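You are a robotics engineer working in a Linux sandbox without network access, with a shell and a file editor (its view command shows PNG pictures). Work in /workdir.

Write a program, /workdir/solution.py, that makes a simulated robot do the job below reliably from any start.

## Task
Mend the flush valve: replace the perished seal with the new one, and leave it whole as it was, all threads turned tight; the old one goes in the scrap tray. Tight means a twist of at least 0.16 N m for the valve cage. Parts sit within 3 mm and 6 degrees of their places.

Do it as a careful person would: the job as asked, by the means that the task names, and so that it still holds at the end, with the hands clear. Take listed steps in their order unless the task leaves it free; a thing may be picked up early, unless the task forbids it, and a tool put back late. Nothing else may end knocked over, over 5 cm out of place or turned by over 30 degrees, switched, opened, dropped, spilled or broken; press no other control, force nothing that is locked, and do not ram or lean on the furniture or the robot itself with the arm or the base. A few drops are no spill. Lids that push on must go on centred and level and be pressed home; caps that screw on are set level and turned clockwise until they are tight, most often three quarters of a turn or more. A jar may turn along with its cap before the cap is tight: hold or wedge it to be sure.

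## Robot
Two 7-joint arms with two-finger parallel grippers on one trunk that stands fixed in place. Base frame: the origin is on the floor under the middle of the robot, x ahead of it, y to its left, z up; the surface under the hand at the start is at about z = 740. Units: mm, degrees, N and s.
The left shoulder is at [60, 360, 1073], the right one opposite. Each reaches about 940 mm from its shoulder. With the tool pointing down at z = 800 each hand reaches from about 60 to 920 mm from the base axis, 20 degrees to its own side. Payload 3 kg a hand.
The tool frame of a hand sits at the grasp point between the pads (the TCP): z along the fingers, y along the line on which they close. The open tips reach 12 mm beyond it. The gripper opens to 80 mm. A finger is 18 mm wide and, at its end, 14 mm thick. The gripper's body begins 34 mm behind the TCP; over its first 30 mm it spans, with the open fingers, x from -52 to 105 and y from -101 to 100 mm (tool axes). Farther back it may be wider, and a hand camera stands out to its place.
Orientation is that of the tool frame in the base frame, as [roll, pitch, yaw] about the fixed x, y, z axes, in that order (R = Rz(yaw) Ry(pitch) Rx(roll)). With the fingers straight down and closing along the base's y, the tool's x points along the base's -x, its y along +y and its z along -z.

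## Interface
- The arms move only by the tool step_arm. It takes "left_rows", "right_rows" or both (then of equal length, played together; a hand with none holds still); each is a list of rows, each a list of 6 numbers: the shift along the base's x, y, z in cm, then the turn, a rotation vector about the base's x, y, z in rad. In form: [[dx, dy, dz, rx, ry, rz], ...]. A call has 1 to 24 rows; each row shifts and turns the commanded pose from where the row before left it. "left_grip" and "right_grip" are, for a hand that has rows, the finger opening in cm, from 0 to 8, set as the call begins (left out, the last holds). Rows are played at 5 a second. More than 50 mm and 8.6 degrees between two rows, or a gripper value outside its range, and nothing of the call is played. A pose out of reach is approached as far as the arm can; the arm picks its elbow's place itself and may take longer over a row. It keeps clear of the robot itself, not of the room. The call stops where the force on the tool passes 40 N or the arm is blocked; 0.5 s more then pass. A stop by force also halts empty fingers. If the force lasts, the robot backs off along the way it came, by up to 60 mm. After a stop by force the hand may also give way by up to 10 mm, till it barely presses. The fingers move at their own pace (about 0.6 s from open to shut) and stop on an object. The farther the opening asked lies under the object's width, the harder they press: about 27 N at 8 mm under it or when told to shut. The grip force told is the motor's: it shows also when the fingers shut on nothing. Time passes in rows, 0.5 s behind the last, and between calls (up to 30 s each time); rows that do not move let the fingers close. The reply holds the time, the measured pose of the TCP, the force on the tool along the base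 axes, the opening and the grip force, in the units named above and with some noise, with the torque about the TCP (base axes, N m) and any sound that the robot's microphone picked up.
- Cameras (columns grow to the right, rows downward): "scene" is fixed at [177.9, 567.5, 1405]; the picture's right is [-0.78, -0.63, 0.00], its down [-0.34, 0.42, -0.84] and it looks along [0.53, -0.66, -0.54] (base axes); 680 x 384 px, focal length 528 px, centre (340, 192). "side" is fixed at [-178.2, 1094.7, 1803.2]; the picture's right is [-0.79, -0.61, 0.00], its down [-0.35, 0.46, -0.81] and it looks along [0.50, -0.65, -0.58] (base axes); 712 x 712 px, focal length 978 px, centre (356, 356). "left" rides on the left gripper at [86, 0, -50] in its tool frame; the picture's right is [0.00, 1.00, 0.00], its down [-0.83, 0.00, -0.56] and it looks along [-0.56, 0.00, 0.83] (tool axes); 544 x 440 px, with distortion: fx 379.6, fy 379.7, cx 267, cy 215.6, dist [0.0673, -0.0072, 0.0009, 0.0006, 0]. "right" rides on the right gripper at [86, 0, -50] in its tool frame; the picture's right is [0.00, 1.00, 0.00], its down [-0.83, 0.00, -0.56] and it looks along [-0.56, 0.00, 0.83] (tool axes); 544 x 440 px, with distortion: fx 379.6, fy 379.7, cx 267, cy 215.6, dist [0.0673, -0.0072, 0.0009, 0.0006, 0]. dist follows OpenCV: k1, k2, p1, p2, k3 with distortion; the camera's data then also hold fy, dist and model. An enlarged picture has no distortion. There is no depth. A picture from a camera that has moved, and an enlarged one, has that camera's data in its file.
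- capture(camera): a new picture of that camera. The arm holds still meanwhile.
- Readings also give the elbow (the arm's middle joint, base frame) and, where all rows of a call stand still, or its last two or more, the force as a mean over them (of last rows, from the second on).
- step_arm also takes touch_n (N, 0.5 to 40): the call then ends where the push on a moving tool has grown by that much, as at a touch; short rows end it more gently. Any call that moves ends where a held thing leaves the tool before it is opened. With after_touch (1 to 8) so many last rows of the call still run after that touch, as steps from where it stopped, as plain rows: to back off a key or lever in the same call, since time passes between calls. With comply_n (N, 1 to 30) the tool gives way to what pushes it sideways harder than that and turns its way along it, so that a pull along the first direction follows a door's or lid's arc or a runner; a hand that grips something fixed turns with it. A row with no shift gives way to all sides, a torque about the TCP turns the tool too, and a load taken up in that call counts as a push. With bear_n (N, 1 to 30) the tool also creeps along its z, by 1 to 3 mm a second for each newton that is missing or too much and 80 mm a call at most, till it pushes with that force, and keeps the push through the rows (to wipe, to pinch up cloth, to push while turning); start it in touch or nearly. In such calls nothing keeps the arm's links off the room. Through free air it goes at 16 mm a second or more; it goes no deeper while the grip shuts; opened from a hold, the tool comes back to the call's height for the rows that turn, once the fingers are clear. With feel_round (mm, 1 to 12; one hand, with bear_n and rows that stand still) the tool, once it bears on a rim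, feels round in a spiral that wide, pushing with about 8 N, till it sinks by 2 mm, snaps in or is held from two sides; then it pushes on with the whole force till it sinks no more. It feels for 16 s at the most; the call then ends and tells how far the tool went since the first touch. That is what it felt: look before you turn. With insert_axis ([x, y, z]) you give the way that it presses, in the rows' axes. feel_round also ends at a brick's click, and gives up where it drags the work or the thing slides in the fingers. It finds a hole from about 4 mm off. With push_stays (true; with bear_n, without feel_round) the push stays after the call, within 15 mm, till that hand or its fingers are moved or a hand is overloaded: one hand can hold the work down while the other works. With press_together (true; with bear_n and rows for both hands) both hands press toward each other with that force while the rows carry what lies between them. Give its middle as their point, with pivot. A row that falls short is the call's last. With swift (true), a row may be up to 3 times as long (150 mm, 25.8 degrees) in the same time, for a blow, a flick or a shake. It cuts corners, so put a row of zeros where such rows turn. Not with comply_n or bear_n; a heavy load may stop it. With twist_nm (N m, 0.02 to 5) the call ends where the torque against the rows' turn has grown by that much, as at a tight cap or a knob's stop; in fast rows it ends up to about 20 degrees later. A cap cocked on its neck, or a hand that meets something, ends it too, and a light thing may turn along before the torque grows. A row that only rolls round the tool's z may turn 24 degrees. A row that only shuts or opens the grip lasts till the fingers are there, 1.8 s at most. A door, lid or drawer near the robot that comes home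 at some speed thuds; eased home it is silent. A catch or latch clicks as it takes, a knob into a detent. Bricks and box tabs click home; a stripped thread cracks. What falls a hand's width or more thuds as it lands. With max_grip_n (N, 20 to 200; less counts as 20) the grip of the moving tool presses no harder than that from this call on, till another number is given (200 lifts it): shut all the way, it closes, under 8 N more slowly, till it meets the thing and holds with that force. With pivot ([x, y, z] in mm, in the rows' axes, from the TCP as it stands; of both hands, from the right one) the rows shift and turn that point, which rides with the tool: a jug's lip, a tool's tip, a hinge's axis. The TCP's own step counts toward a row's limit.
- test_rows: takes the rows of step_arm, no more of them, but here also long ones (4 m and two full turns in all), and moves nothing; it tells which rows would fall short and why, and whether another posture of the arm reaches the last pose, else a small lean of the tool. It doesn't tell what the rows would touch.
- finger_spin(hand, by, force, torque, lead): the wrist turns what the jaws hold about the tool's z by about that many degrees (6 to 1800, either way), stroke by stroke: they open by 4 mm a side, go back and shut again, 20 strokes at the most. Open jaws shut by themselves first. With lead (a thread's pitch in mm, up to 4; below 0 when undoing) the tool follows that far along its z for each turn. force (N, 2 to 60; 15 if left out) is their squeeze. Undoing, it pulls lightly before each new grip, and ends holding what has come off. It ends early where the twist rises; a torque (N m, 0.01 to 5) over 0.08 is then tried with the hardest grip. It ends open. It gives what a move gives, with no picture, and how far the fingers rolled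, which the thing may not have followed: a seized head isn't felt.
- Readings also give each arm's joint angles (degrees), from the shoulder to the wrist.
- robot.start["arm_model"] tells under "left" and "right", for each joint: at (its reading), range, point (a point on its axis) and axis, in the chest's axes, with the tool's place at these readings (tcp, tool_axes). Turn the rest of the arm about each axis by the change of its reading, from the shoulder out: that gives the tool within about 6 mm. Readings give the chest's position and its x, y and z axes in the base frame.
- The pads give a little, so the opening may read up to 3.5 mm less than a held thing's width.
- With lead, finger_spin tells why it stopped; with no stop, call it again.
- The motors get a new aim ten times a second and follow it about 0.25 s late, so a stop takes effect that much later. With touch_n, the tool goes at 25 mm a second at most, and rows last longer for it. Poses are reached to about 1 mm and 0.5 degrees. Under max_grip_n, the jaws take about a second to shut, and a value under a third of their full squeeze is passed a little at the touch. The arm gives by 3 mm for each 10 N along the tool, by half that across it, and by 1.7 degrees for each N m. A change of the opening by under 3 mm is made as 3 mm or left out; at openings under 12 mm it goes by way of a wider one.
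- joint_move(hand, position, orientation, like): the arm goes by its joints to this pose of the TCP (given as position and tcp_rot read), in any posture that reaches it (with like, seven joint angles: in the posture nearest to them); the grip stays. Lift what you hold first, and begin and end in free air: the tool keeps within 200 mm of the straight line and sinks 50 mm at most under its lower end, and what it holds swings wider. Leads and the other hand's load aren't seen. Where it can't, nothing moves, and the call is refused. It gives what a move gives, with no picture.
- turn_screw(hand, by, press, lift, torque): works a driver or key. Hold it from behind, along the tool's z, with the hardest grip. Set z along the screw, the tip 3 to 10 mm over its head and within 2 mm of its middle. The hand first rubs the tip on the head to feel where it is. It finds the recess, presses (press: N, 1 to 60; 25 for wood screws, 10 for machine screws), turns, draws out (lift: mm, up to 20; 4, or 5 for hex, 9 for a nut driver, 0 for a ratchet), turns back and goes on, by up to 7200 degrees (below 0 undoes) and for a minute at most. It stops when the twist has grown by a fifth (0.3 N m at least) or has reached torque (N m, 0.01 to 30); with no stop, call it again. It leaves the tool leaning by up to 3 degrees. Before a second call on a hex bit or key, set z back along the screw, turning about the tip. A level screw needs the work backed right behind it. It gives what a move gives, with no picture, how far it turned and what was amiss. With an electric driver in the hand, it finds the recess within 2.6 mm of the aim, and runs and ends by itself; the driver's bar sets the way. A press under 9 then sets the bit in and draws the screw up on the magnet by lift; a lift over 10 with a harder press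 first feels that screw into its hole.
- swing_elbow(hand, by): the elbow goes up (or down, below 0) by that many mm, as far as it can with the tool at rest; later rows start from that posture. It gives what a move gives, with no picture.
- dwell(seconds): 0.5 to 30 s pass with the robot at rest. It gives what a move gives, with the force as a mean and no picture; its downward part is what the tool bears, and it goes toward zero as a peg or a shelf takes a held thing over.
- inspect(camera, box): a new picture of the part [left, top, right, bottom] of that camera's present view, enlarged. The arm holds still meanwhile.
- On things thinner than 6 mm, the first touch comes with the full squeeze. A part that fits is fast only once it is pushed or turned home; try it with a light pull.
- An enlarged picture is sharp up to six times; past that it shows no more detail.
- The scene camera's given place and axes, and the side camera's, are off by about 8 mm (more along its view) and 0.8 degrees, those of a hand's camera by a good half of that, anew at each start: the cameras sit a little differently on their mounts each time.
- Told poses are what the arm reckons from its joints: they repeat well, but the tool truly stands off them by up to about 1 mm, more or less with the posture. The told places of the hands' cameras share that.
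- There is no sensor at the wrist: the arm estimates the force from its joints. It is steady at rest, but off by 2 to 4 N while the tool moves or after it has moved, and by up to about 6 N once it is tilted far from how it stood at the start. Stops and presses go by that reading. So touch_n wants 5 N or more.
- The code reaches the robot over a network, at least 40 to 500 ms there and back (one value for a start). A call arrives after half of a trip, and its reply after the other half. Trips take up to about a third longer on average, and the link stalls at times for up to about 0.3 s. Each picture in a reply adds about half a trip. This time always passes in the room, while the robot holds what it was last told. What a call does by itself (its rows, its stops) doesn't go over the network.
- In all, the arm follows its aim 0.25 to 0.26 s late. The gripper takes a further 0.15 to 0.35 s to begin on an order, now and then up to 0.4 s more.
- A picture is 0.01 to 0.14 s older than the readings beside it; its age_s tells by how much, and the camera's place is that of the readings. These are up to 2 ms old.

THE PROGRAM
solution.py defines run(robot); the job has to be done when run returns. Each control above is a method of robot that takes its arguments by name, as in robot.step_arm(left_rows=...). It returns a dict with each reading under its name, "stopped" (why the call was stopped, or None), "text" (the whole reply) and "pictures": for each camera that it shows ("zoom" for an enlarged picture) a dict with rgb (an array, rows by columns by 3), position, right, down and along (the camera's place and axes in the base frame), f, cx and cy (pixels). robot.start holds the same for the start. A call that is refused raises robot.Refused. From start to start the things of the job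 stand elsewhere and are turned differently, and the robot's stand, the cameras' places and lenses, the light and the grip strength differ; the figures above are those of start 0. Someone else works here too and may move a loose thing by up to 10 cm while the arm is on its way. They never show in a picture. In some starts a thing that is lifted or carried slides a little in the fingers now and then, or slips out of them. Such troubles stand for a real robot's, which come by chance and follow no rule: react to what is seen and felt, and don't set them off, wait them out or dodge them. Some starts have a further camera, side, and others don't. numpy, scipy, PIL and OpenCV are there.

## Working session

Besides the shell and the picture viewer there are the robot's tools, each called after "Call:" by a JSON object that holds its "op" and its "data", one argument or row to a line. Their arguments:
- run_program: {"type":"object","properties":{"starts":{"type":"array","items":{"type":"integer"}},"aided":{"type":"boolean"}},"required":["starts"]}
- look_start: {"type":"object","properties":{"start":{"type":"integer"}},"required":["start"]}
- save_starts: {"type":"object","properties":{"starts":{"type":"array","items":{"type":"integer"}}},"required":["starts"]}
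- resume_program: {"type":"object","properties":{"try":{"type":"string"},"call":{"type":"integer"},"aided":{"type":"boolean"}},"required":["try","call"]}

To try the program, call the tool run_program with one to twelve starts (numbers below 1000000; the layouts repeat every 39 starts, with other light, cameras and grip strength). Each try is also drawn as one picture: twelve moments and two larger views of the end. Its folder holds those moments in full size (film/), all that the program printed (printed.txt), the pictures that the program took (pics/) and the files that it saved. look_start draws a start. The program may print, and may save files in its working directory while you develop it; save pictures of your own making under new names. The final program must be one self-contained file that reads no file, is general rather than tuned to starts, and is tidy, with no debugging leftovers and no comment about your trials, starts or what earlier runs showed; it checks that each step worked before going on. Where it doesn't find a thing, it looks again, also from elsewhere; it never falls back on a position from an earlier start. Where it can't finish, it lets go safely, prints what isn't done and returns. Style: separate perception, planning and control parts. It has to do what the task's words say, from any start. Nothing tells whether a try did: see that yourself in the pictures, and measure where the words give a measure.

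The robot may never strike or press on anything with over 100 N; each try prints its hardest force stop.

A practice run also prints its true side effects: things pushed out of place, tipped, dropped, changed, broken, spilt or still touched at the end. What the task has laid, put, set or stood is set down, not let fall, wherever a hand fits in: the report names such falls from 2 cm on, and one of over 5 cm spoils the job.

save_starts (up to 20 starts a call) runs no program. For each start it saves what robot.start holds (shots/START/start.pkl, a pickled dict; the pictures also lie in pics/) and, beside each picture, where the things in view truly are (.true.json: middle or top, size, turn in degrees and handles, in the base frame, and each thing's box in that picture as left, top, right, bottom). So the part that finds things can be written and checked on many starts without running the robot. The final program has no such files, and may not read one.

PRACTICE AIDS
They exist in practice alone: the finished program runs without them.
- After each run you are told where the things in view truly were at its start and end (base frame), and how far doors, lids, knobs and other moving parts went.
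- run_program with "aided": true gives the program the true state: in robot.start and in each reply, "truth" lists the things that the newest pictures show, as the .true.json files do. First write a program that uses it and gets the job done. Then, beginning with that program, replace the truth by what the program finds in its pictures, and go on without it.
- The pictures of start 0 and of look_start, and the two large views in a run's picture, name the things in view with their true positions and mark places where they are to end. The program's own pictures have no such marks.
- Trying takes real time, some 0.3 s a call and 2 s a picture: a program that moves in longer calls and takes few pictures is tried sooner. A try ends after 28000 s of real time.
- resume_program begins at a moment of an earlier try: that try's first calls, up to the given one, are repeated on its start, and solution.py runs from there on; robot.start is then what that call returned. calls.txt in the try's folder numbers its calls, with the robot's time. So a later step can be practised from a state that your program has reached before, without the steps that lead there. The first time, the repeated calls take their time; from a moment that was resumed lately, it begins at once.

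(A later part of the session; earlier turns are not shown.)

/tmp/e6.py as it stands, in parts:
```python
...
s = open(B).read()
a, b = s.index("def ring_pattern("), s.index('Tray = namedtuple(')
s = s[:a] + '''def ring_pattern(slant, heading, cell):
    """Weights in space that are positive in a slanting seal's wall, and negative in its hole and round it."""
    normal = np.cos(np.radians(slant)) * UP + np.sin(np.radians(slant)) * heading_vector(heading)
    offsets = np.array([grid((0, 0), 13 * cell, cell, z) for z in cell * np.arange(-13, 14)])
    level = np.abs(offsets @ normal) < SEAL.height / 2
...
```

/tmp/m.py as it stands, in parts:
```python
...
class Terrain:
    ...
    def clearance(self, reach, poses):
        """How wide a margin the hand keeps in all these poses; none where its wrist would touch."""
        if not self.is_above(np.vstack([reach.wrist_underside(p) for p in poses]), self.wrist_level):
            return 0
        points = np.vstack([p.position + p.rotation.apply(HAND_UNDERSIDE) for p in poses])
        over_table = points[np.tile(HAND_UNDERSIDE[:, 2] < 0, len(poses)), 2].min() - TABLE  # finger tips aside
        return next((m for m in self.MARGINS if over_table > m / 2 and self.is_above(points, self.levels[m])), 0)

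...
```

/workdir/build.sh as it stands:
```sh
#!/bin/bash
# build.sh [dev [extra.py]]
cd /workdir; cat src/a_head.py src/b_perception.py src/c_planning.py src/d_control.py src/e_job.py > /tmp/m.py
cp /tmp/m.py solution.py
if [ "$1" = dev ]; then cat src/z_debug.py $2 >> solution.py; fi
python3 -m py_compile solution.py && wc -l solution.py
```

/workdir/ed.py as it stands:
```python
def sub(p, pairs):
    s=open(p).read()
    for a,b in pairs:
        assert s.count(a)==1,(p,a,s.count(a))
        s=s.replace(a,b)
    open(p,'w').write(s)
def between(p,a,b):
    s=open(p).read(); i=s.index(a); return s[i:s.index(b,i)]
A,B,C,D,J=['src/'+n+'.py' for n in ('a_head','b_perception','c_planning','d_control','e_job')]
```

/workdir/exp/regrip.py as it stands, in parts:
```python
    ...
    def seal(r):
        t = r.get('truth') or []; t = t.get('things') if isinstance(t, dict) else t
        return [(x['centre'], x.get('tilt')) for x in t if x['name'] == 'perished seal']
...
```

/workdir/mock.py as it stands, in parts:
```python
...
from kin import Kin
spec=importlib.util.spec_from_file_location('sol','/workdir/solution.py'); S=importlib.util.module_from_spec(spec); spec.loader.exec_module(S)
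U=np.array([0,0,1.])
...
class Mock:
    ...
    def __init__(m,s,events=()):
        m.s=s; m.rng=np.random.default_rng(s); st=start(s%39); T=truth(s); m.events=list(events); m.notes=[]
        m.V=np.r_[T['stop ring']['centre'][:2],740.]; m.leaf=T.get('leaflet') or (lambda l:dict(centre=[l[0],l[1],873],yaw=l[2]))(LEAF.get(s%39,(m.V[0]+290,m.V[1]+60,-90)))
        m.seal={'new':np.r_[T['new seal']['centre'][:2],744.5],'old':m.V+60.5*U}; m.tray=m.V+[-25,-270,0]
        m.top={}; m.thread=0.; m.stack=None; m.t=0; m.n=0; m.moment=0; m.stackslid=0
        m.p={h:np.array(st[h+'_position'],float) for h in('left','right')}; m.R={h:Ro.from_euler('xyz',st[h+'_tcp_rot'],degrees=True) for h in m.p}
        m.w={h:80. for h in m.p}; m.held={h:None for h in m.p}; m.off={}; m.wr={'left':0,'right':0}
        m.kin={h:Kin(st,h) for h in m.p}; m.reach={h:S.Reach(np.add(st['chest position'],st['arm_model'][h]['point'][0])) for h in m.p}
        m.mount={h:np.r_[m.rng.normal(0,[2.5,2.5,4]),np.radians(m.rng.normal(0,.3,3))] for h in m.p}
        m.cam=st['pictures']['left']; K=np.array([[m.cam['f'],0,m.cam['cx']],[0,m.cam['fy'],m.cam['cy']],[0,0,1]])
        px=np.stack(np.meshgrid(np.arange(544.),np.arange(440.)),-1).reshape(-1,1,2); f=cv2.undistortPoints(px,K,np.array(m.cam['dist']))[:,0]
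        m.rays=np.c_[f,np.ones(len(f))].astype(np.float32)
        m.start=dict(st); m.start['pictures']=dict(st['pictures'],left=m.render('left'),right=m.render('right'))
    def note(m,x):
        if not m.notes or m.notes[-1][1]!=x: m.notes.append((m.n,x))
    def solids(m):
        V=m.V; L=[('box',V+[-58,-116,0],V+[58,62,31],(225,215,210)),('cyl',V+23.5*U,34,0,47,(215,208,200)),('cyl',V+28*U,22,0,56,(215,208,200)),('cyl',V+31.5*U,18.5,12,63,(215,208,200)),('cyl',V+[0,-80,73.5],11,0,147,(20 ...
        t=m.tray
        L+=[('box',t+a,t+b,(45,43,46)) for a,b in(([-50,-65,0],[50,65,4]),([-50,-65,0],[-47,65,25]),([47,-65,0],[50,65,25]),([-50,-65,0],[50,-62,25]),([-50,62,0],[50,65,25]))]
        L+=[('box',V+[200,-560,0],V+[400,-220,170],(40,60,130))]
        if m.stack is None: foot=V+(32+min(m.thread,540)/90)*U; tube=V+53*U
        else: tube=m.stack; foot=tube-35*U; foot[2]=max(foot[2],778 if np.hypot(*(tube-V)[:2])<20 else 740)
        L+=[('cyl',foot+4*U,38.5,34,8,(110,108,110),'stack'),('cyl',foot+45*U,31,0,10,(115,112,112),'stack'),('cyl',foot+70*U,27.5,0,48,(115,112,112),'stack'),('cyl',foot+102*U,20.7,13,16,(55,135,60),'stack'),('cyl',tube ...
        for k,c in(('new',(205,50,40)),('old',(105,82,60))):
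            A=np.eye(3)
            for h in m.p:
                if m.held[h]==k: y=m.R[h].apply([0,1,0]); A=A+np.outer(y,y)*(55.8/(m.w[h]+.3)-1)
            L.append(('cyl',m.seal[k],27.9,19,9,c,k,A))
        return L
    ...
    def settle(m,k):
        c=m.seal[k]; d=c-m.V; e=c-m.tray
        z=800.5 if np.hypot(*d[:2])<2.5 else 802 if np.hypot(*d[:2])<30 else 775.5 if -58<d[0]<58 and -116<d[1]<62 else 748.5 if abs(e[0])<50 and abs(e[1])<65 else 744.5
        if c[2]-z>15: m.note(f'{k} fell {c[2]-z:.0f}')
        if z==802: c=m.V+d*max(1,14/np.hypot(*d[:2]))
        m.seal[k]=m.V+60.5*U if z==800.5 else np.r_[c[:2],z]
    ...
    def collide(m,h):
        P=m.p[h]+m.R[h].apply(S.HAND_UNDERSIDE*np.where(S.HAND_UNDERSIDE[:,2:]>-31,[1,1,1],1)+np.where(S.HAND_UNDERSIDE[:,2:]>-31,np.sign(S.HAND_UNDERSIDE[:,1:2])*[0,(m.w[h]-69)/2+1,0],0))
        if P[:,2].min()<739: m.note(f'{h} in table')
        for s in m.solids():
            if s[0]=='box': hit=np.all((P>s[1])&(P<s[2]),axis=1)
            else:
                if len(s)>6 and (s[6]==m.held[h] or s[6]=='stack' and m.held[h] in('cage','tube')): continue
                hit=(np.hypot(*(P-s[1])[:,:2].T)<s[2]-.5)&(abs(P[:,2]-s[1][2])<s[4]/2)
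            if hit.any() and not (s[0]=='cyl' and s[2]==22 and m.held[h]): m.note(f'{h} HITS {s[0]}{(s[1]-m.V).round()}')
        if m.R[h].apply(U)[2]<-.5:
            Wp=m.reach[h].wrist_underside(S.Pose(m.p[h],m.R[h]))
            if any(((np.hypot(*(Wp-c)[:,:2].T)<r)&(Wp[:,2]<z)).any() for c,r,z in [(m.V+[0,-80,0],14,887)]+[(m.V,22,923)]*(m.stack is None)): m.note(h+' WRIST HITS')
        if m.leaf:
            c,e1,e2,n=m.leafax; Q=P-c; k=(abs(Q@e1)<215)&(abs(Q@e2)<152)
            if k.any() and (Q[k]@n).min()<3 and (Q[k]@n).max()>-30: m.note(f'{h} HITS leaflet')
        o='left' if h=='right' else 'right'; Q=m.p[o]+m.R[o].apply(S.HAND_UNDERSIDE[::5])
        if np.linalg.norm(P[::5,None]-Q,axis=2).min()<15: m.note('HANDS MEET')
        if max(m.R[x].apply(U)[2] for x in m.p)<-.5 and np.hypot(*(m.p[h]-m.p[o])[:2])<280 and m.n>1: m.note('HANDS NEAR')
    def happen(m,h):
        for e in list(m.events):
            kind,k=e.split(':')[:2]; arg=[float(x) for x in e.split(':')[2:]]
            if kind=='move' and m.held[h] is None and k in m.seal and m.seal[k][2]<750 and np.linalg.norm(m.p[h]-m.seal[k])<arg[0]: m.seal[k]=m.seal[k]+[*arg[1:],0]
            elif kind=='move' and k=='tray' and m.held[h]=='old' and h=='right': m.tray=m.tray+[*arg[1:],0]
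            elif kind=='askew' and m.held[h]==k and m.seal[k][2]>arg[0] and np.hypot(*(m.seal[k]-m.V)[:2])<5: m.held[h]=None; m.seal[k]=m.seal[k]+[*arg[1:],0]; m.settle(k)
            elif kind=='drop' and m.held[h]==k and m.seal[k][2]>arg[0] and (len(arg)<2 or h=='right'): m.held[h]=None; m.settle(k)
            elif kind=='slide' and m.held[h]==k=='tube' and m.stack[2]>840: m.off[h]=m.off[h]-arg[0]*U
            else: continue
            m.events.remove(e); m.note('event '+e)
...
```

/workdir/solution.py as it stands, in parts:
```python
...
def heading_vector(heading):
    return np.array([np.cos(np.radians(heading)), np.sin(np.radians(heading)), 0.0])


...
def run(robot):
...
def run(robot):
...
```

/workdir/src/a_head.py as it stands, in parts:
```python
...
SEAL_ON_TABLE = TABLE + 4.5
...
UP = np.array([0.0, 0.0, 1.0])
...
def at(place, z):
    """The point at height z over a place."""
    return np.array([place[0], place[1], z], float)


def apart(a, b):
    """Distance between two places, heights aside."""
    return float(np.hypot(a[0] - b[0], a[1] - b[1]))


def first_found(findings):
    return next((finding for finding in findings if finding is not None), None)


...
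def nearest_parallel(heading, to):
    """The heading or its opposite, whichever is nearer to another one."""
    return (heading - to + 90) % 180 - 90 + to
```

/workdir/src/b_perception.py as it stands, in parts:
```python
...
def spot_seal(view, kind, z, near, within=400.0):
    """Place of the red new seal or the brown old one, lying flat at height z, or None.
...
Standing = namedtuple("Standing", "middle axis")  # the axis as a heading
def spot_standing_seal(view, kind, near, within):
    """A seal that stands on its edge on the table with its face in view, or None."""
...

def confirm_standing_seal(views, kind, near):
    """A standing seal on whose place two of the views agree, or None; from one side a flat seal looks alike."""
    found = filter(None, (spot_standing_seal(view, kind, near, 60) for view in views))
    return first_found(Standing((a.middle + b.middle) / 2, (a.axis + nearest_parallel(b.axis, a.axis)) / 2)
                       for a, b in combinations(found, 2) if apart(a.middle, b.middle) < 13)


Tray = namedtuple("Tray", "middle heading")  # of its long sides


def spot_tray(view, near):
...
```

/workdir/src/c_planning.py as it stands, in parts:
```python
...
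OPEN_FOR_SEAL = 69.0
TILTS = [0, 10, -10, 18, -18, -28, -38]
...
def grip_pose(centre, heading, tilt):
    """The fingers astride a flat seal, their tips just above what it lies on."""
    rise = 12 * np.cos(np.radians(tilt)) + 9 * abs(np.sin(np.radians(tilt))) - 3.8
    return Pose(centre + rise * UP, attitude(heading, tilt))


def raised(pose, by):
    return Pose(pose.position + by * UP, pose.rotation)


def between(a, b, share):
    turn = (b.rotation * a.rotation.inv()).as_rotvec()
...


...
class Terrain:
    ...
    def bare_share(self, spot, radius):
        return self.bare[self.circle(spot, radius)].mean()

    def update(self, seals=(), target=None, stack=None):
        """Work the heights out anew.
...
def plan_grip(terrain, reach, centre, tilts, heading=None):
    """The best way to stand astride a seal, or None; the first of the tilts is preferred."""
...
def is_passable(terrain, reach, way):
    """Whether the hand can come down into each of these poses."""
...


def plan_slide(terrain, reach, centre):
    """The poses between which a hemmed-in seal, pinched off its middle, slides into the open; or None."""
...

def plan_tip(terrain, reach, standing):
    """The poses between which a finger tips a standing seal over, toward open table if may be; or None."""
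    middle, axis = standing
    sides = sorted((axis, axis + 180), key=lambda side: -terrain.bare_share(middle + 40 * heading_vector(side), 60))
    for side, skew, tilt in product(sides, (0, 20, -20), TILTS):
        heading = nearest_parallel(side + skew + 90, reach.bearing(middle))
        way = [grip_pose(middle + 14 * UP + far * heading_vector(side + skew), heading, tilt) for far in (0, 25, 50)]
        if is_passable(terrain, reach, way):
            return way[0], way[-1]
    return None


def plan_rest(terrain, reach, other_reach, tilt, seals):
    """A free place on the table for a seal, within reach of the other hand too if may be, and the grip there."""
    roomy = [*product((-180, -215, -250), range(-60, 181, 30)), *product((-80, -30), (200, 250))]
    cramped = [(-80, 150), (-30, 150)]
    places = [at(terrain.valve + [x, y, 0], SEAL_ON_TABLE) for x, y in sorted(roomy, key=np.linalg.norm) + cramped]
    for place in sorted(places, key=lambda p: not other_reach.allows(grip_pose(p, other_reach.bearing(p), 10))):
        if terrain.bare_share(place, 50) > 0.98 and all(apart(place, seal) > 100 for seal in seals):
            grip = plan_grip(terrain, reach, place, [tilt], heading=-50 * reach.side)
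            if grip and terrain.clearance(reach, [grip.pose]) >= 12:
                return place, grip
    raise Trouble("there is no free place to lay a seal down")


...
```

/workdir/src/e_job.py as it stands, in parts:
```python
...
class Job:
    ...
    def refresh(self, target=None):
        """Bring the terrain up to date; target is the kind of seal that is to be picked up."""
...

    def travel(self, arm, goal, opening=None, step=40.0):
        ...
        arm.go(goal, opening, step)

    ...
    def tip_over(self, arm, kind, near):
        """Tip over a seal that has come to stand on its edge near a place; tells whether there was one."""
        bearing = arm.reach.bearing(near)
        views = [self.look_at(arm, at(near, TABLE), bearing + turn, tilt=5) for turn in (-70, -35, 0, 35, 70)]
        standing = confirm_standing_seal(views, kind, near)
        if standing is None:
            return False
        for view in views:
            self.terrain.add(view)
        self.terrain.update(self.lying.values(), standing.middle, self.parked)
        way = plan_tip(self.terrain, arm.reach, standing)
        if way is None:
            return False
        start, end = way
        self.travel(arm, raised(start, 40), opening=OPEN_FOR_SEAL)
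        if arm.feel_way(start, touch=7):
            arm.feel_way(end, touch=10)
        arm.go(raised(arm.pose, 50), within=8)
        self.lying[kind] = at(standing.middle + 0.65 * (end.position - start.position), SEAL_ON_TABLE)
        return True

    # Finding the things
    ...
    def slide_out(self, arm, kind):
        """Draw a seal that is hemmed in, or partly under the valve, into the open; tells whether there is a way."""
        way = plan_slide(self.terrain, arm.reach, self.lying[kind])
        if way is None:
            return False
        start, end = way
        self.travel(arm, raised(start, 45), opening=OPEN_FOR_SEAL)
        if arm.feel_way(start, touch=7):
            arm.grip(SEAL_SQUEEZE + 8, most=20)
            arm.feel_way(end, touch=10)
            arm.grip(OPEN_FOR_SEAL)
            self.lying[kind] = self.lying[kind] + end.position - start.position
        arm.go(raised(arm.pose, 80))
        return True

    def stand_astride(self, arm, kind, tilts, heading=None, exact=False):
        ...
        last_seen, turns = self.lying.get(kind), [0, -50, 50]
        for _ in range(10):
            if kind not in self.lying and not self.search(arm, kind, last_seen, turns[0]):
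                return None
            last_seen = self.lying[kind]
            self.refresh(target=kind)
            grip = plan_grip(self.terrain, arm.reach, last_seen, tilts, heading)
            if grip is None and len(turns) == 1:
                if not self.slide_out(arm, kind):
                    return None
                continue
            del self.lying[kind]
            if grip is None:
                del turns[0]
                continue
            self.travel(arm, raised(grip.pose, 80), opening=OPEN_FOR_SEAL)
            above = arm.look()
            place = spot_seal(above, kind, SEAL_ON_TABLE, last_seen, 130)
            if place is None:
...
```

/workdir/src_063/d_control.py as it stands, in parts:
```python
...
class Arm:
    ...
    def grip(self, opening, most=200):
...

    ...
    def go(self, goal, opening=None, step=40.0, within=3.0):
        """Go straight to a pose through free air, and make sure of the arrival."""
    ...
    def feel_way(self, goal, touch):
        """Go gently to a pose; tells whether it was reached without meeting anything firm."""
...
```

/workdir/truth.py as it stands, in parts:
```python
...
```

Call:
{"op": "resume_program", "data": {
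  "try": "063_start757",
  "call": 219,
  "aided": true
}}

```text
start 757: the program ran to its end; ended at 581 s after 88 calls; force stops 0; side effects: none; picture: runs/065_start757/film.png
truly, at the start (base frame, mm): new seal middle [585.0, 258.0, 744.0], turned -88.0 degrees; lift tube middle [660.0, 30.0, 856.0], turned -90.0 degrees; stop ring middle [660.0, 30.0, 874.0], turned -90.0 degrees; flush button middle [660.0, 30.0, 916.0], turned -90.0 degrees; valve cage middle [660.0, 30.0, 819.0], turned -90.0 degrees; perished seal middle [660.0, 30.0, 800.0], turned -90.0 degrees; scrap tray top [635.0, -240.0, 744.0], turned -90.0 degrees; scrap tray middle [635.0, -240.0, 752.0], turned -90.0 degrees
truly, at the end (base frame, mm): new seal middle [660.0, 30.0, 800.0], turned -97.0 degrees; lift tube middle [660.0, 30.0, 856.0], turned -90.0 degrees; stop ring middle [660.0, 30.0, 874.0], turned -89.0 degrees; flush button middle [660.0, 30.0, 916.0], turned -89.0 degrees; valve cage middle [660.0, 30.0, 819.0], turned -84.0 degrees; perished seal middle [642.0, -248.0, 748.0], turned 29.0 degrees; scrap tray top [635.0, -240.0, 744.0], turned -90.0 degrees; scrap tray middle [635.0, -240.0, 752.0], turned -90.0 degrees
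truly, parts that move: tool box lid turns from 0 (shut) to 105 (open) degrees: -0 at the start, -0 to -0 on the way, -0 at the end
scrapped
```

```bash
cd /workdir && cp final_063.py.bak solution.py; sed -n '/== tip_over/,$p' runs/065_start757/log.txt | cut -c1-200 | head -80
```

```text
== tip_over (call 39, t=510.2)
[40] 512.5 step r n6 p=[816.1,-86.9,1039.4] h=49.9 tl=9.8 F=[0.5,0.7,-0.5] Mz=0.12 w=68.8/0.1 q=[22,50,-6,50,10,72,-34]  
[41] 515.9 step r n13 p=[696.5,56.8,1040.7] h=-50.3 tl=5.2 F=[1.3,0.7,0.1] Mz=-0.05 w=68.8/0.0 q=[47,46,-22,57,11,78,80]  
[43] 517.1 capt r n0 p=[696.4,57.0,1040.4] h=-50.0 tl=5.2 F=[0.9,0.6,0.4] Mz=-0.05 w=68.8/0.1  
[44] 519.3 step r n5 p=[635.0,-37.0,1038.7] h=-15.1 tl=4.9 F=[2.2,1.1,0.2] Mz=0.0 w=68.8/0.0 q=[50,20,-22,99,5,58,42]  
[46] 520.5 capt r n0 p=[635.3,-37.8,1039.4] h=-15.4 tl=4.9 F=[2.0,-0.1,-0.1] Mz=-0.06 w=68.8/0.1  
[47] 522.8 step r n5 p=[640.5,-150.7,1039.9] h=19.9 tl=4.9 F=[0.9,0.1,-0.1] Mz=-0.01 w=68.8/0.1 q=[39,12,-20,110,5,54,-4]  
[49] 524.0 capt r n0 p=[640.7,-150.8,1039.6] h=19.6 tl=4.9 F=[1.1,-0.2,-0.6] Mz=-0.04 w=68.8/0.0  
[50] 526.3 step r n5 p=[708.6,-239.9,1040.4] h=55.2 tl=4.9 F=[1.6,0.6,-0.5] Mz=0.17 w=68.8/0.0 q=[26,20,-18,98,11,60,-52]  
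[52] 527.5 capt r n0 p=[708.5,-239.7,1040.5] h=55.0 tl=4.9 F=[1.5,1.0,-0.4] Mz=0.16 w=68.8/0.1  
[53] 529.7 step r n5 p=[816.0,-272.7,1040.7] h=90.2 tl=4.9 F=[0.6,1.1,1.1] Mz=0.06 w=68.8/0.1 q=[13,45,-13,57,14,79,-90]  
[55] 530.9 capt r n0 p=[816.5,-273.8,1039.9] h=90.0 tl=5.2 F=[1.1,-0.2,0.6] Mz=0.1 w=68.8/0.1  
   -> spot_standing_seal: ([801.29 -68.86 767.9 ],150)
   -> spot_standing_seal: ([801.29 -74.86 767.9 ],165)
   -> spot_standing_seal: ([804.29 -77.86 767.9 ],165)
   -> spot_standing_seal: None
   -> spot_standing_seal: None
   -> confirm_standing_seal: ([801.29 -71.86 767.9 ],157.50)
   -> plan_tip: (P[801.29 -71.86 792.29],P[ 838.15 -105.64  792.29])
[56] 535.2 step r n8 g69.0 p=[801.4,-72.1,833.1] h=47.2 tl=17.7 F=[1.9,1.4,-0.3] Mz=0.03 w=68.8/0.0 q=[30,56,-13,73,29,38,-44]  
[57] 538.1 step r n11 p=[801.2,-72.2,791.3] h=47.5 tl=18.2 F=[0.5,2.0,1.3] Mz=0.1 w=68.8/0.1 q=[28,60,-11,72,30,35,-46]  
[58] 541.5 step r n13 p=[837.4,-105.7,792.6] h=47.5 tl=18.2 F=[-0.1,1.6,0.2] Mz=-0.08 w=68.8/0.0 q=[24,66,-11,61,28,41,-46]  perseal[841,-84,744]y83t0
[59] 542.7 step r n2 p=[837.2,-106.4,842.5] h=47.5 tl=18.1 F=[-0.5,0.6,-0.7] Mz=0.0 w=68.8/0.0 q=[24,60,-12,64,27,43,-46]  
   -> tip_over: True
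   -> plan_grip: G[825.25 -93.81 754.89]h54t18
[60] 543.9 step r n1 g69.0 p=[825.6,-93.5,835.1] h=54.3 tl=18.1 F=[1.3,1.3,-0.4] Mz=0.02 w=68.8/0.1 q=[24,59,-9,66,27,43,-52]  
[62] 545.2 capt r n0 p=[825.5,-93.4,835.0] h=54.2 tl=18.1 F=[1.0,1.6,-0.6] Mz=0.0 w=68.8/0.0  
   -> spot_seal: [838.25 -93.81 744.5 ]
   -> plan_grip: G[838.25 -93.81 754.89]h54t18
[63] 546.9 step r n1 g69.0 p=[837.5,-93.7,835.2] h=53.8 tl=17.7 F=[0.9,1.7,1.6] Mz=-0.04 w=68.8/0.0 q=[23,63,-10,59,26,46,-50]  
[65] 548.1 capt r n0 p=[837.5,-93.7,835.0] h=53.8 tl=17.7 F=[0.7,1.2,1.5] Mz=-0.02 w=68.8/0.1  
   -> spot_seal: [838.25 -92.81 744.5 ]
[66] 550.4 step r n4 p=[839.0,-92.4,785.0] h=53.9 tl=18.1 F=[-0.3,2.3,-0.1] Mz=0.03 w=68.8/0.1 q=[24,69,-11,55,29,44,-52]  
[67] 552.7 step r n8 p=[838.2,-94.3,755.3] h=53.9 tl=18.2 F=[1.5,2.1,0.8] Mz=0.07 w=68.8/0.3 q=[23,73,-10,53,29,42,-52]  
   -> stand_astride: (G[838.25 -93.81 754.89]h54t18,[838.25 -92.81 744.5 ])
[68] 554.5 step r n1 g37.0 p=[838.2,-94.3,755.3] h=53.9 tl=18.0 F=[0.4,1.4,3.1] Mz=0.03 w=38.2/8.0 q=[23,73,-10,52,29,43,-52]  perseal[844,-86,745]y83t0
[69] 556.1 step r n4 p=[838.2,-93.7,772.4] h=53.9 tl=17.9 F=[0.7,1.3,0.2] Mz=-0.19 w=38.2/7.9 q=[23,71,-10,54,28,43,-52]  perseal[844,-86,762]y83t0
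   -> pick_seal: 18
[71] 558.6 step r n1 p=[837.8,-94.1,795.6] h=53.9 tl=17.9 F=[-1.1,1.7,0.1] Mz=-0.08 w=38.2/7.5 q=[23,67,-10,57,28,44,-52]  perseal[844,-86,785]y83t0
[72] 561.6 step r n11 p=[631.0,-247.4,794.7] h=-0.2 tl=18.2 F=[-0.2,0.6,-1.4] Mz=0.13 w=38.2/8.0 q=[39,35,-20,126,48,6,-23]  perseal[642,-248,784]y29t0
[73] 562.5 step r n1 p=[631.1,-245.9,788.5] h=0.0 tl=17.7 F=[0.0,0.1,-2.0] Mz=0.11 w=38.2/7.6 q=[38,35,-20,126,48,6,-24]  perseal[642,-246,778]y29t0
[75] 566.2 step r n8 p=[631.2,-247.5,759.3] h=0.4 tl=18.1 F=[0.7,1.0,-0.5] Mz=0.23 w=38.2/8.1 q=[33,39,-14,124,50,2,-27]  perseal[642,-248,749]y29t0
[76] 567.5 step r n1 g64.0 p=[631.3,-247.5,759.3] h=0.4 tl=18.1 F=[0.7,0.9,-0.4] Mz=0.23 w=64.2/0.1 q=[33,39,-14,124,50,2,-27]  perseal[642,-248,748]y29t0
[77] 569.1 step r n4 p=[630.5,-246.7,838.4] h=-0.1 tl=18.0 F=[0.8,1.7,-0.2] Mz=0.04 w=64.2/0.1 q=[47,30,-30,129,43,11,-18]  
   -> put_down: True
[79] 570.4 capt r n0 p=[630.8,-246.8,838.7] h=-0.1 tl=18.1 F=[0.9,1.0,-0.3] Mz=0.01 w=64.2/0.0  
== find_tray (call 79, t=570.4)
[80] 573.5 step r n6 p=[630.9,-246.7,1039.7] h=-0.0 tl=18.1 F=[0.5,1.2,-1.5] Mz=-0.04 w=64.2/0.2 q=[83,2,-72,129,-4,33,15]  
[81] 575.3 step r n4 p=[533.2,-251.9,1070.0] h=12.4 tl=10.0 F=[1.2,0.0,1.8] Mz=0.05 w=64.2/0.1 q=[84,-13,-68,122,-12,73,10]  
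[83] 576.6 capt r n0 p=[533.3,-251.7,1070.0] h=12.4 tl=10.1 F=[1.2,-0.2,1.6] Mz=0.05 w=64.2/0.1  
   -> spot_tray: ([ 630.8  -246.92  740.  ],88.94)
   -> find_tray: 
   -> spot_seal: [ 631.  -250.   748.5]
[84] 578.8 step l n1 g80.0 p=[469.8,518.8,1090.2] h=-19.8 tl=0.2 F=[-2.5,0.4,-0.8] Mz=0.05 w=78.0/0.0 q=[-12,-20,-8,137,-3,63,-38]  
[85] 580.9 step r n1 g78.2 p=[533.2,-251.8,1070.0] h=12.4 tl=10.1 F=[1.1,-0.1,1.7] Mz=0.05 w=78.2/0.0 q=[84,-13,-68,122,-12,74,10]  
```

View /workdir/runs/065_start757/film.png

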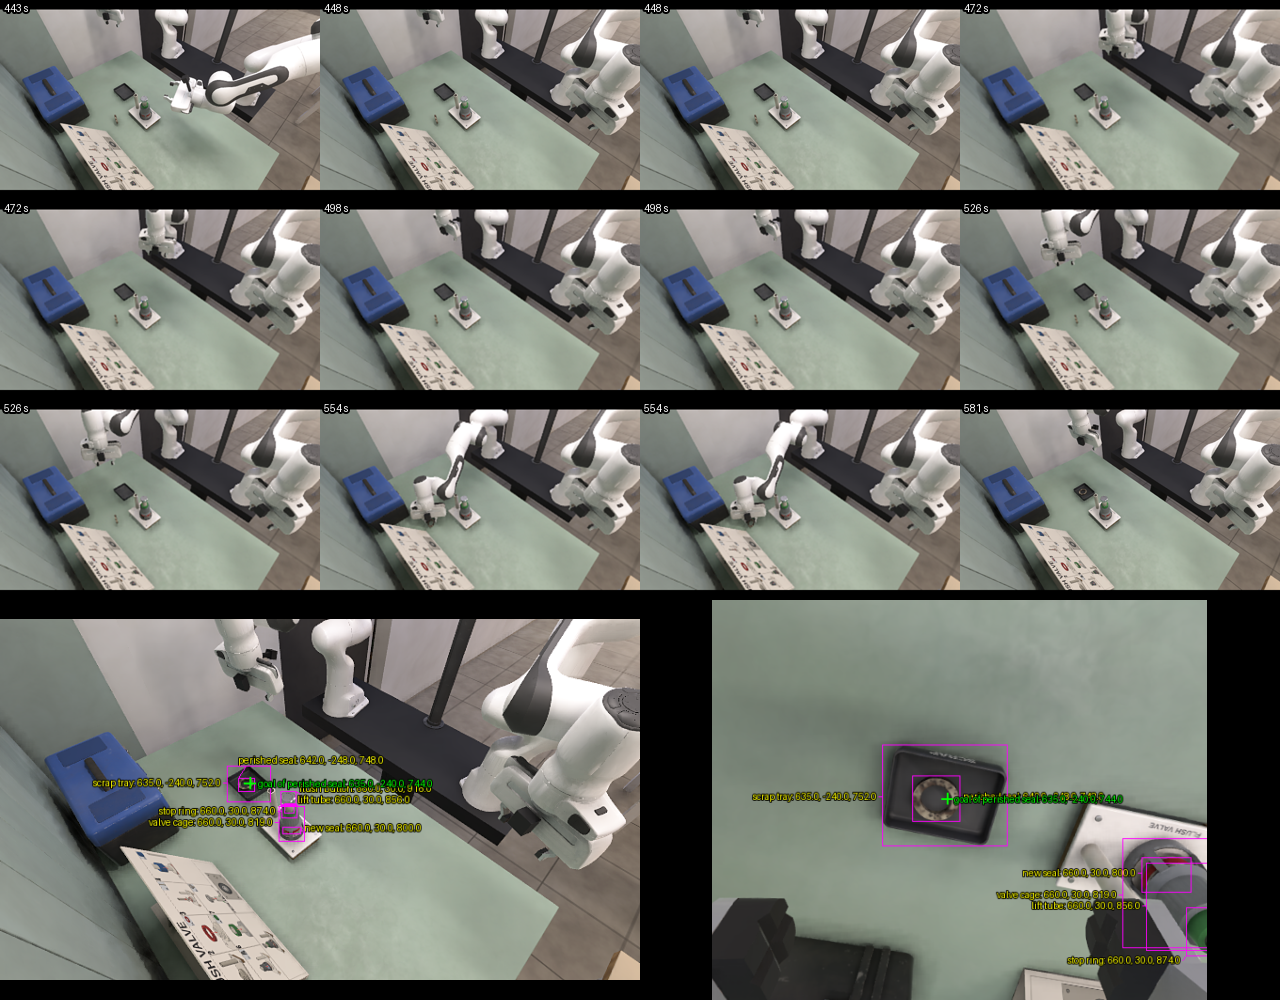

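```bash
cd /workdir && cp mock.py mock_063.py.bak && python3 - <<'EOF'
from ed import sub
sub('mock.py', [
("m.top={}; m.thread=0.", "m.up={}; m.top={}; m.thread=0."),
("            L.append(('cyl',m.seal[k],27.9,19,9,c,k,A))", "            if k in m.up: n=S.heading_vector(m.up[k]); A=np.array([np.cross(U,n),U,n])\n            L.append(('cyl',m.seal[k],27.9,19,9,c,k,A))"),
("        if P[:,2].min()<739: m.note(f'{h} in table')\n", """        if P[:,2].min()<739: m.note(f'{h} in table')
        for k in list(m.up):
            n=S.heading_vector(m.up[k]); Q=P-m.seal[k]; hit=(abs(Q@n)<4.5)&(np.linalg.norm(np.cross(Q,n),axis=1)<28)
            if hit.any():
                m.seal[k]=np.r_[(m.seal[k]-np.sign((Q[hit]@n).mean())*32*n)[:2],768]; del m.up[k]; m.note(f'{k} TIPPED by {h}'); m.seal[k][2]=750; m.settle(k)
"""),
("                if len(s)>6 and (s[6]==m.held[h] or", "                if len(s)>6 and (s[6] in m.up or s[6]==m.held[h] or"),
("            elif kind=='slide' and", "            elif kind=='stand' and m.held[h]==k and m.seal[k][2]>arg[0]: m.held[h]=None; m.seal[k]=m.V+[arg[1],arg[2],27.9]; m.up[k]=arg[3]\n            elif kind=='slide' and"),
])
EOF
./build.sh; export OMP_NUM_THREADS=1
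time (for e in stand:old:815:150:-100:160 stand:old:815:-130:40:20 stand:old:815:30:170:70; do echo $e; python3 mock.py 3 17 $e; done
for e in stand:new:800:-140:60:100 stand:new:800:120:130:45 ; do echo $e; python3 mock.py 5 22 $e; done); cp final_063.py.bak solution.py
```

```text
1677 solution.py
stand:old:815:150:-100:160
3 OK 234c 389s [76, 87, 47]  event stand:old:815:150:-100:160@87; right HITS leaflet@203; old TIPPED by right@203; right HITS cyl[ 180. -111.    4.]@203; right HITS box[ 200. -560.    0.]@205
17 FAIL 218c 368s [76, 85] Stopped: neither hand finds a way to the old seal.
Not done: lay the old seal in the scrap tray. event stand:old:815:150:-100:160@87
stand:old:815:-130:40:20
3 OK 239c 387s [76, 87, 167]  event stand:old:815:-130:40:20@87; old TIPPED by right@208; right HITS cyl[-100.   51.    4.]@209
17 OK 283c 440s [76, 85, 47]  event stand:old:815:-130:40:20@87; old TIPPED by right@258
stand:old:815:30:170:70
3 OK 285c 448s [76, 87, 47]  event stand:old:815:30:170:70@87; old TIPPED by left@242
17 OK 309c 481s [76, 85, 47]  event stand:old:815:30:170:70@87; old TIPPED by left@266
stand:new:800:-140:60:100
5 OK 274c 431s [93, 86, 47]  event stand:new:800:-140:60:100@111; new TIPPED by left@164
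22 OK 275c 433s [129, 87, 47]  event stand:new:800:-140:60:100@111; new TIPPED by left@165
stand:new:800:120:130:45
5 FAIL 325c 487s [93, 63, 47] The seals could not be swapped: neither hand finds a way to the new seal.
Not done: put the new seal in. event stand:new:800:120:130:45@111; left out of reach@147; right out of reach@214; HANDS NEAR@229
22 OK 275c 433s [129, 87, 47]  event stand:new:800:120:130:45@111; new TIPPED by left@165
real	3m36.344s
user	5m52.878s
sys	0m18.149s
```

```bash
cd /workdir && ./build.sh >/dev/null && cp solution.py /tmp/new_solution.py && cp final_063.py.bak solution.py && sed -i "s#spec_from_file_location('sol','/workdir/solution.py')#spec_from_file_location('sol',os.environ.get('SOL','/tmp/new_solution.py'))#" mock.py && cat > t_mock.py <<'EOF'
import sys, os, numpy as np, mock, cv2
S = mock.S; np.set_printoptions(precision=0, suppress=True)
s, ev = int(sys.argv[1]), sys.argv[2:]
m = mock.Mock(s, ev); V = m.V
print('V', V, 'leaf', m.leaf and (m.leaf['centre'], m.leaf['yaw']))
def fmt(r):
    if isinstance(r, S.Pose): return f"P{r.position}{r.rotation.as_euler('ZYZ',degrees=True)}"
    if isinstance(r, tuple): return '(' + ','.join(fmt(x) for x in r) + ')'
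    return str(r)
def wrap(n):
    f = getattr(S, n)
    def g(*a, **k):
        r = f(*a, **k)
        if any('event' in x for _, x in m.notes) and (r is not None or n.startswith(('plan','conf'))): print(m.n, n, fmt(r))
        if n == 'plan_tip':
            T = a[0]; im = np.clip((T.levels[3]-740)*1.3, 0, 255).astype(np.uint8)[::-1, ::-1]; cv2.imwrite(f'/tmp/terr_{s}.png', im)
        return r
    setattr(S, n, g)
import warnings; warnings.simplefilter('ignore')
for n in ('plan_tip', 'confirm_standing_seal', 'spot_standing_seal', 'spot_seal', 'plan_grip', 'plan_slide'): wrap(n)
S.run(m); print([(n, x) for n, x in m.notes][:12])
EOF
export OMP_NUM_THREADS=1; (python3 t_mock.py 3 stand:old:815:150:-100:160 > /tmp/o1 2>&1 &  python3 t_mock.py 17 stand:old:815:150:-100:160 > /tmp/o2 2>&1; wait); python3 t_mock.py 5 stand:new:800:120:130:45 > /tmp/o3 2>&1; for f in /tmp/o1 /tmp/o2 /tmp/o3; do cut -c1-170 $f | head -45; echo; done
```

```text
V [610.  30. 740.] leaf ([np.float64(900.0), np.float64(90.0), 873], -90)
104 spot_seal [781. -81. 744.]
104 plan_grip (P[599. 275. 753.][-44. 180.   0.],0)
107 spot_seal [599. 276. 744.]
117 plan_grip (P[610.  30. 809.][-56. 180.   0.],0)
117 plan_grip (P[610.  30. 809.][-56. 180.   0.],0)
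126 plan_grip (P[610.  30. 809.][-56. 180.   0.],0)
189 plan_grip None
195 spot_seal [785. -67. 744.]
195 plan_grip None
201 spot_seal [784. -67. 744.]
201 plan_grip None
201 plan_slide (P[775. -79. 754.][ 52. 170.   0.],P[ 744. -118.  754.][ 52. 170.   0.])
208 plan_grip (P[ 754. -106.  753.][ 20. 180.   0.],0)
211 spot_seal [787. -82. 744.]
211 plan_grip (P[787. -82. 753.][ 21. 180.   0.],0)
214 spot_seal [787. -81. 744.]
232 spot_seal [ 589. -239.  748.]
The valve is mended.
[(87, 'event stand:old:815:150:-100:160'), (203, 'right HITS leaflet'), (203, 'old TIPPED by right'), (203, 'right HITS cyl[ 180. -111.    4.]'), (203, 'right HITS leafle

V [760.  30. 740.] leaf ([np.float64(1050.0), np.float64(90.0), 873], -90)
104 spot_seal [931. -79. 744.]
104 plan_grip (P[631. 305. 753.][-45. 180.   0.],0)
107 spot_seal [632. 305. 744.]
117 plan_grip (P[760.  30. 809.][-55. 180.   0.],0)
117 plan_grip (P[760.  30. 809.][-55. 180.   0.],0)
125 plan_grip (P[760.  30. 809.][-55. 180.   0.],0)
188 plan_grip None
191 spot_seal [930. -84. 744.]
191 plan_grip None
197 spot_seal [929. -68. 744.]
197 plan_grip None
197 plan_slide None
207 plan_grip None
213 spot_seal [910. -62. 744.]
213 plan_grip None
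216 spot_seal [930. -67. 744.]
216 plan_grip None
216 plan_slide None
Stopped: neither hand finds a way to the old seal.
Not done: lay the old seal in the scrap tray.
[(87, 'event stand:old:815:150:-100:160')]

V [760. -20. 740.] leaf ([np.float64(1050.0), np.float64(40.0), 873], -90)
116 plan_grip (P[760. -20. 810.][-54. 174.   0.],6)
147 spot_seal [899. 123. 744.]
147 spot_standing_seal ([880. 109. 768.],45)
162 spot_standing_seal ([880. 109. 768.],60)
162 spot_standing_seal ([880. 109. 768.],45)
162 spot_standing_seal ([880. 109. 768.],45)
162 spot_standing_seal ([880. 109. 768.],45)
162 confirm_standing_seal ([880. 109. 768.],52.5)
162 plan_tip None
162 spot_standing_seal ([880. 109. 768.],45)
178 spot_standing_seal ([880. 109. 768.],45)
178 spot_standing_seal ([880. 109. 768.],45)
178 spot_standing_seal ([880. 109. 768.],45)
178 spot_standing_seal ([880. 109. 768.],45)
178 confirm_standing_seal ([880. 109. 768.],45.0)
178 plan_tip None
205 spot_seal [889. 130. 744.]
208 spot_seal [903. 116. 744.]
214 spot_standing_seal ([880. 109. 768.],45)
229 spot_standing_seal ([880. 109. 768.],30)
229 spot_standing_seal ([880. 109. 768.],45)
229 spot_standing_seal ([880. 109. 768.],45)
229 spot_standing_seal ([880. 109. 768.],45)
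229 spot_standing_seal ([880. 112. 768.],45)
229 confirm_standing_seal ([880. 109. 768.],37.5)
229 plan_tip None
229 spot_standing_seal ([880. 109. 768.],45)
244 spot_standing_seal ([880. 109. 768.],45)
244 spot_standing_seal ([880. 109. 768.],45)
244 spot_standing_seal ([880. 109. 768.],45)
244 spot_standing_seal ([880. 112. 768.],45)
244 confirm_standing_seal ([880. 109. 768.],45.0)
244 plan_tip None
244 spot_standing_seal ([880. 109. 768.],45)
259 spot_standing_seal ([880. 109. 768.],45)
259 spot_standing_seal ([880. 109. 768.],45)
259 spot_standing_seal ([880. 109. 768.],45)
259 spot_standing_seal ([880. 112. 768.],45)
259 confirm_standing_seal ([880. 109. 768.],45.0)
259 plan_tip None
The seals could not be swapped: neither hand finds a way to the new seal.
302 plan_grip (P[579. -19. 753.][ 33. 180.   0.],0)
305 spot_seal [579. -20. 744.]
323 spot_seal [ 736. -290.  748.]
```

```bash
cd /workdir && python3 - <<'EOF'
from ed import *
old = between(B, 'def confirm_standing_seal(', 'Tray = namedtuple')
sub(B, [(old, '''def confirm_standing_seal(views, kind, near):
    """A standing seal on whose place two of the views agree, or None; from one side a flat seal can look alike."""
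    found = list(filter(None, (spot_standing_seal(view, kind, near, 60) for view in views)))
    if sum(spot_seal(view, kind, SEAL_ON_TABLE, near, 60) is not None for view in views) >= len(found):
        return None
    return first_found(Standing((a.middle + b.middle) / 2, (a.axis + nearest_parallel(b.axis, a.axis)) / 2)
                       for a, b in combinations(found, 2) if apart(a.middle, b.middle) < 13)


''')])
old = between(C, 'def plan_tip(', 'def plan_rest(')
sub(C, [(old, '''def plan_tip(terrain, reach, standing):
    """The poses between which the shut fingers tip a standing seal over and the place where it falls; or None."""
    middle, bearing = standing.middle, reach.bearing(standing.middle)
    places = [at(middle, SEAL_ON_TABLE) + side * 32 * heading_vector(standing.axis) for side in (1, -1)]
    places.sort(key=lambda place: (plan_grip(terrain, reach, place, TILTS) is None, -terrain.bare_share(place, 70)))
    for place, tilt, turn in product(places, TILTS + [28], sorted(reach.turns, key=abs)):
        push = at(place - middle, 0) / apart(place, middle)
        way = [grip_pose(middle + 14 * UP + far * push, bearing + turn, tilt) for far in (-38, -15, 8)]
        if is_passable(terrain, reach, way):
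            return way[0], way[-1], place
    return None


''')])
sub(J, [('''        self.terrain.update(self.lying.values(), standing.middle, self.parked)
        way = plan_tip(self.terrain, arm.reach, standing)
        if way is None:
            return False
        start, end = way
        self.travel(arm, raised(start, 40), opening=OPEN_FOR_SEAL)
        if arm.feel_way(start, touch=7):
            arm.feel_way(end, touch=10)
        arm.go(raised(arm.pose, 50), within=8)
        self.lying[kind] = at(standing.middle + 0.65 * (end.position - start.position), SEAL_ON_TABLE)
        return True
''','''        self.lying[kind] = standing.middle
        self.refresh(target=kind)
        del self.lying[kind]
        way = plan_tip(self.terrain, arm.reach, standing)
        if way is None:
            return False
        start, end, self.lying[kind] = way
        self.travel(arm, raised(start, 40), opening=0)
        if arm.feel_way(start, touch=7):
            arm.feel_way(end, touch=10)
        arm.go(raised(arm.pose, 50), within=8)
        arm.grip(OPEN_FOR_SEAL)
        return True
'''),
('''                if not self.slide_out(arm, kind):
                    return None
''','''                if not self.tip_over(arm, kind, last_seen) and not self.slide_out(arm, kind):
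                    return None
'''),
('''        way = plan_slide(self.terrain, arm.reach, self.lying[kind])
        if way is None:
''','''        way = kind in self.lying and plan_slide(self.terrain, arm.reach, self.lying[kind])
        if not way:
''')])
EOF
cat > nb.sh <<'EOF'
#!/bin/bash
# build the sources for offline tests only; solution.py stays as it is
cd /workdir; cat src/a_head.py src/b_perception.py src/c_planning.py src/d_control.py src/e_job.py > /tmp/new_solution.py; python3 -m py_compile /tmp/new_solution.py
EOF
chmod +x nb.sh; ./nb.sh; export OMP_NUM_THREADS=1
time (for e in stand:old:815:150:-100:160 stand:old:815:-130:40:20 stand:old:815:30:170:70; do echo $e; python3 mock.py 3 17 $e; done
for e in stand:new:800:-140:60:100 stand:new:800:120:130:45 ; do echo $e; python3 mock.py 5 22 $e; done)
```

```text
stand:old:815:150:-100:160
3 OK 244c 400s [76, 87, 120]  event stand:old:815:150:-100:160@87; right HITS leaflet@217; old TIPPED by right@218
17 FAIL 251c 401s [76, 85] Stopped: neither hand finds a way to the old seal.
Not done: lay the old seal in the scrap tray. event stand:old:815:150:-100:160@87; right out of reach@197; left out of reach@234
stand:old:815:-130:40:20
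3 OK 239c 387s [76, 87, 167]  event stand:old:815:-130:40:20@87; old TIPPED by right@208; right HITS cyl[-100.   51.    4.]@209
17 OK 284c 441s [76, 85, 47]  event stand:old:815:-130:40:20@87; old TIPPED by right@258
stand:old:815:30:170:70
3 OK 301c 468s [76, 87, 47]  event stand:old:815:30:170:70@87; right out of reach@210; old TIPPED by left@257
17 OK 325c 499s [76, 85, 47]  event stand:old:815:30:170:70@87; HANDS NEAR@234; right out of reach@234; old TIPPED by left@281
stand:new:800:-140:60:100
5 OK 275c 431s [93, 86, 47]  event stand:new:800:-140:60:100@111; new TIPPED by left@164
22 OK 276c 433s [129, 87, 47]  event stand:new:800:-140:60:100@111; new TIPPED by left@165
stand:new:800:120:130:45
5 OK 299c 463s [93, 86, 47]  event stand:new:800:120:130:45@111; left out of reach@147; new TIPPED by left@166
22 OK 276c 433s [129, 87, 47]  event stand:new:800:120:130:45@111; new TIPPED by left@165
real	2m48.631s
user	4m54.823s
sys	0m14.475s
```

```bash
cd /workdir && export OMP_NUM_THREADS=1; python3 - <<'EOF'
from ed import sub
sub('t_mock.py', [("            T = a[0];", "            if r: print('margin', a[0].clearance(a[1], [r[0], r[1]]))\n            T = a[0];")])
EOF
(python3 t_mock.py 3 stand:old:815:150:-100:160 > /tmp/o1 2>&1 &  python3 t_mock.py 17 stand:old:815:150:-100:160 > /tmp/o2 2>&1; wait); for f in /tmp/o1 /tmp/o2; do cut -c1-200 $f | sed -n '8,45p'; echo; done; python3 -c "
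import cv2; im=cv2.imread('/tmp/terr_3.png'); cv2.imwrite('/tmp/a.png', cv2.resize(im[60:400,120:460],(680,680),interpolation=cv2.INTER_NEAREST))"
```

```text
189 plan_grip None
195 spot_seal [785. -67. 744.]
195 plan_grip None
201 spot_seal [784. -67. 744.]
201 plan_grip None
216 spot_standing_seal ([760. -73. 768.],150)
216 spot_standing_seal ([760. -70. 768.],165)
216 spot_standing_seal ([760. -70. 768.],165)
216 spot_standing_seal ([760. -70. 768.],150)
216 spot_seal [770. -85. 744.]
216 spot_seal [777. -75. 744.]
216 confirm_standing_seal ([760. -71. 768.],157.5)
216 plan_grip (P[731. -59. 755.][149. 162. 180.],-18)
216 plan_grip (P[790. -83. 753.][ 21. 180.   0.],0)
216 plan_tip (P[795. -86. 791.][ 57. 170.   0.],P[753. -68. 791.][ 57. 170.   0.],[731. -59. 744.])
margin 8
221 plan_grip (P[731. -59. 755.][149. 162. 180.],-18)
224 spot_seal [728. -58. 744.]
242 spot_seal [ 589. -239.  748.]
The valve is mended.
[(87, 'event stand:old:815:150:-100:160'), (217, 'right HITS leaflet'), (218, 'old TIPPED by right'), (218, 'right HITS leaflet')]

188 plan_grip None
191 spot_seal [930. -84. 744.]
191 plan_grip None
197 spot_seal [929. -68. 744.]
197 plan_grip None
212 spot_standing_seal ([911. -71. 768.],165)
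212 spot_standing_seal ([908. -71. 768.],165)
212 spot_seal [926. -74. 744.]
212 confirm_standing_seal ([909. -71. 768.],165.0)
212 plan_grip None
212 plan_grip None
212 plan_tip None
225 spot_seal [910. -62. 744.]
225 plan_grip None
231 spot_seal [910. -62. 744.]
231 plan_grip None
234 spot_seal [930. -67. 744.]
234 plan_grip None
249 spot_standing_seal ([909. -70. 768.],150)
249 spot_standing_seal ([909. -70. 768.],150)
249 spot_standing_seal ([909. -70. 768.],165)
249 spot_standing_seal ([909. -70. 768.],165)
249 spot_standing_seal ([909. -70. 768.],165)
249 spot_seal [916. -90. 744.]
249 spot_seal [925. -78. 744.]
249 spot_seal [930. -67. 744.]
249 spot_seal [932. -64. 744.]
249 confirm_standing_seal ([909. -70. 768.],150.0)
249 plan_grip None
249 plan_grip None
249 plan_tip None
Stopped: neither hand finds a way to the old seal.
Not done: lay the old seal in the scrap tray.
[(87, 'event stand:old:815:150:-100:160'), (197, 'right out of reach'), (234, 'left out of reach')]
```

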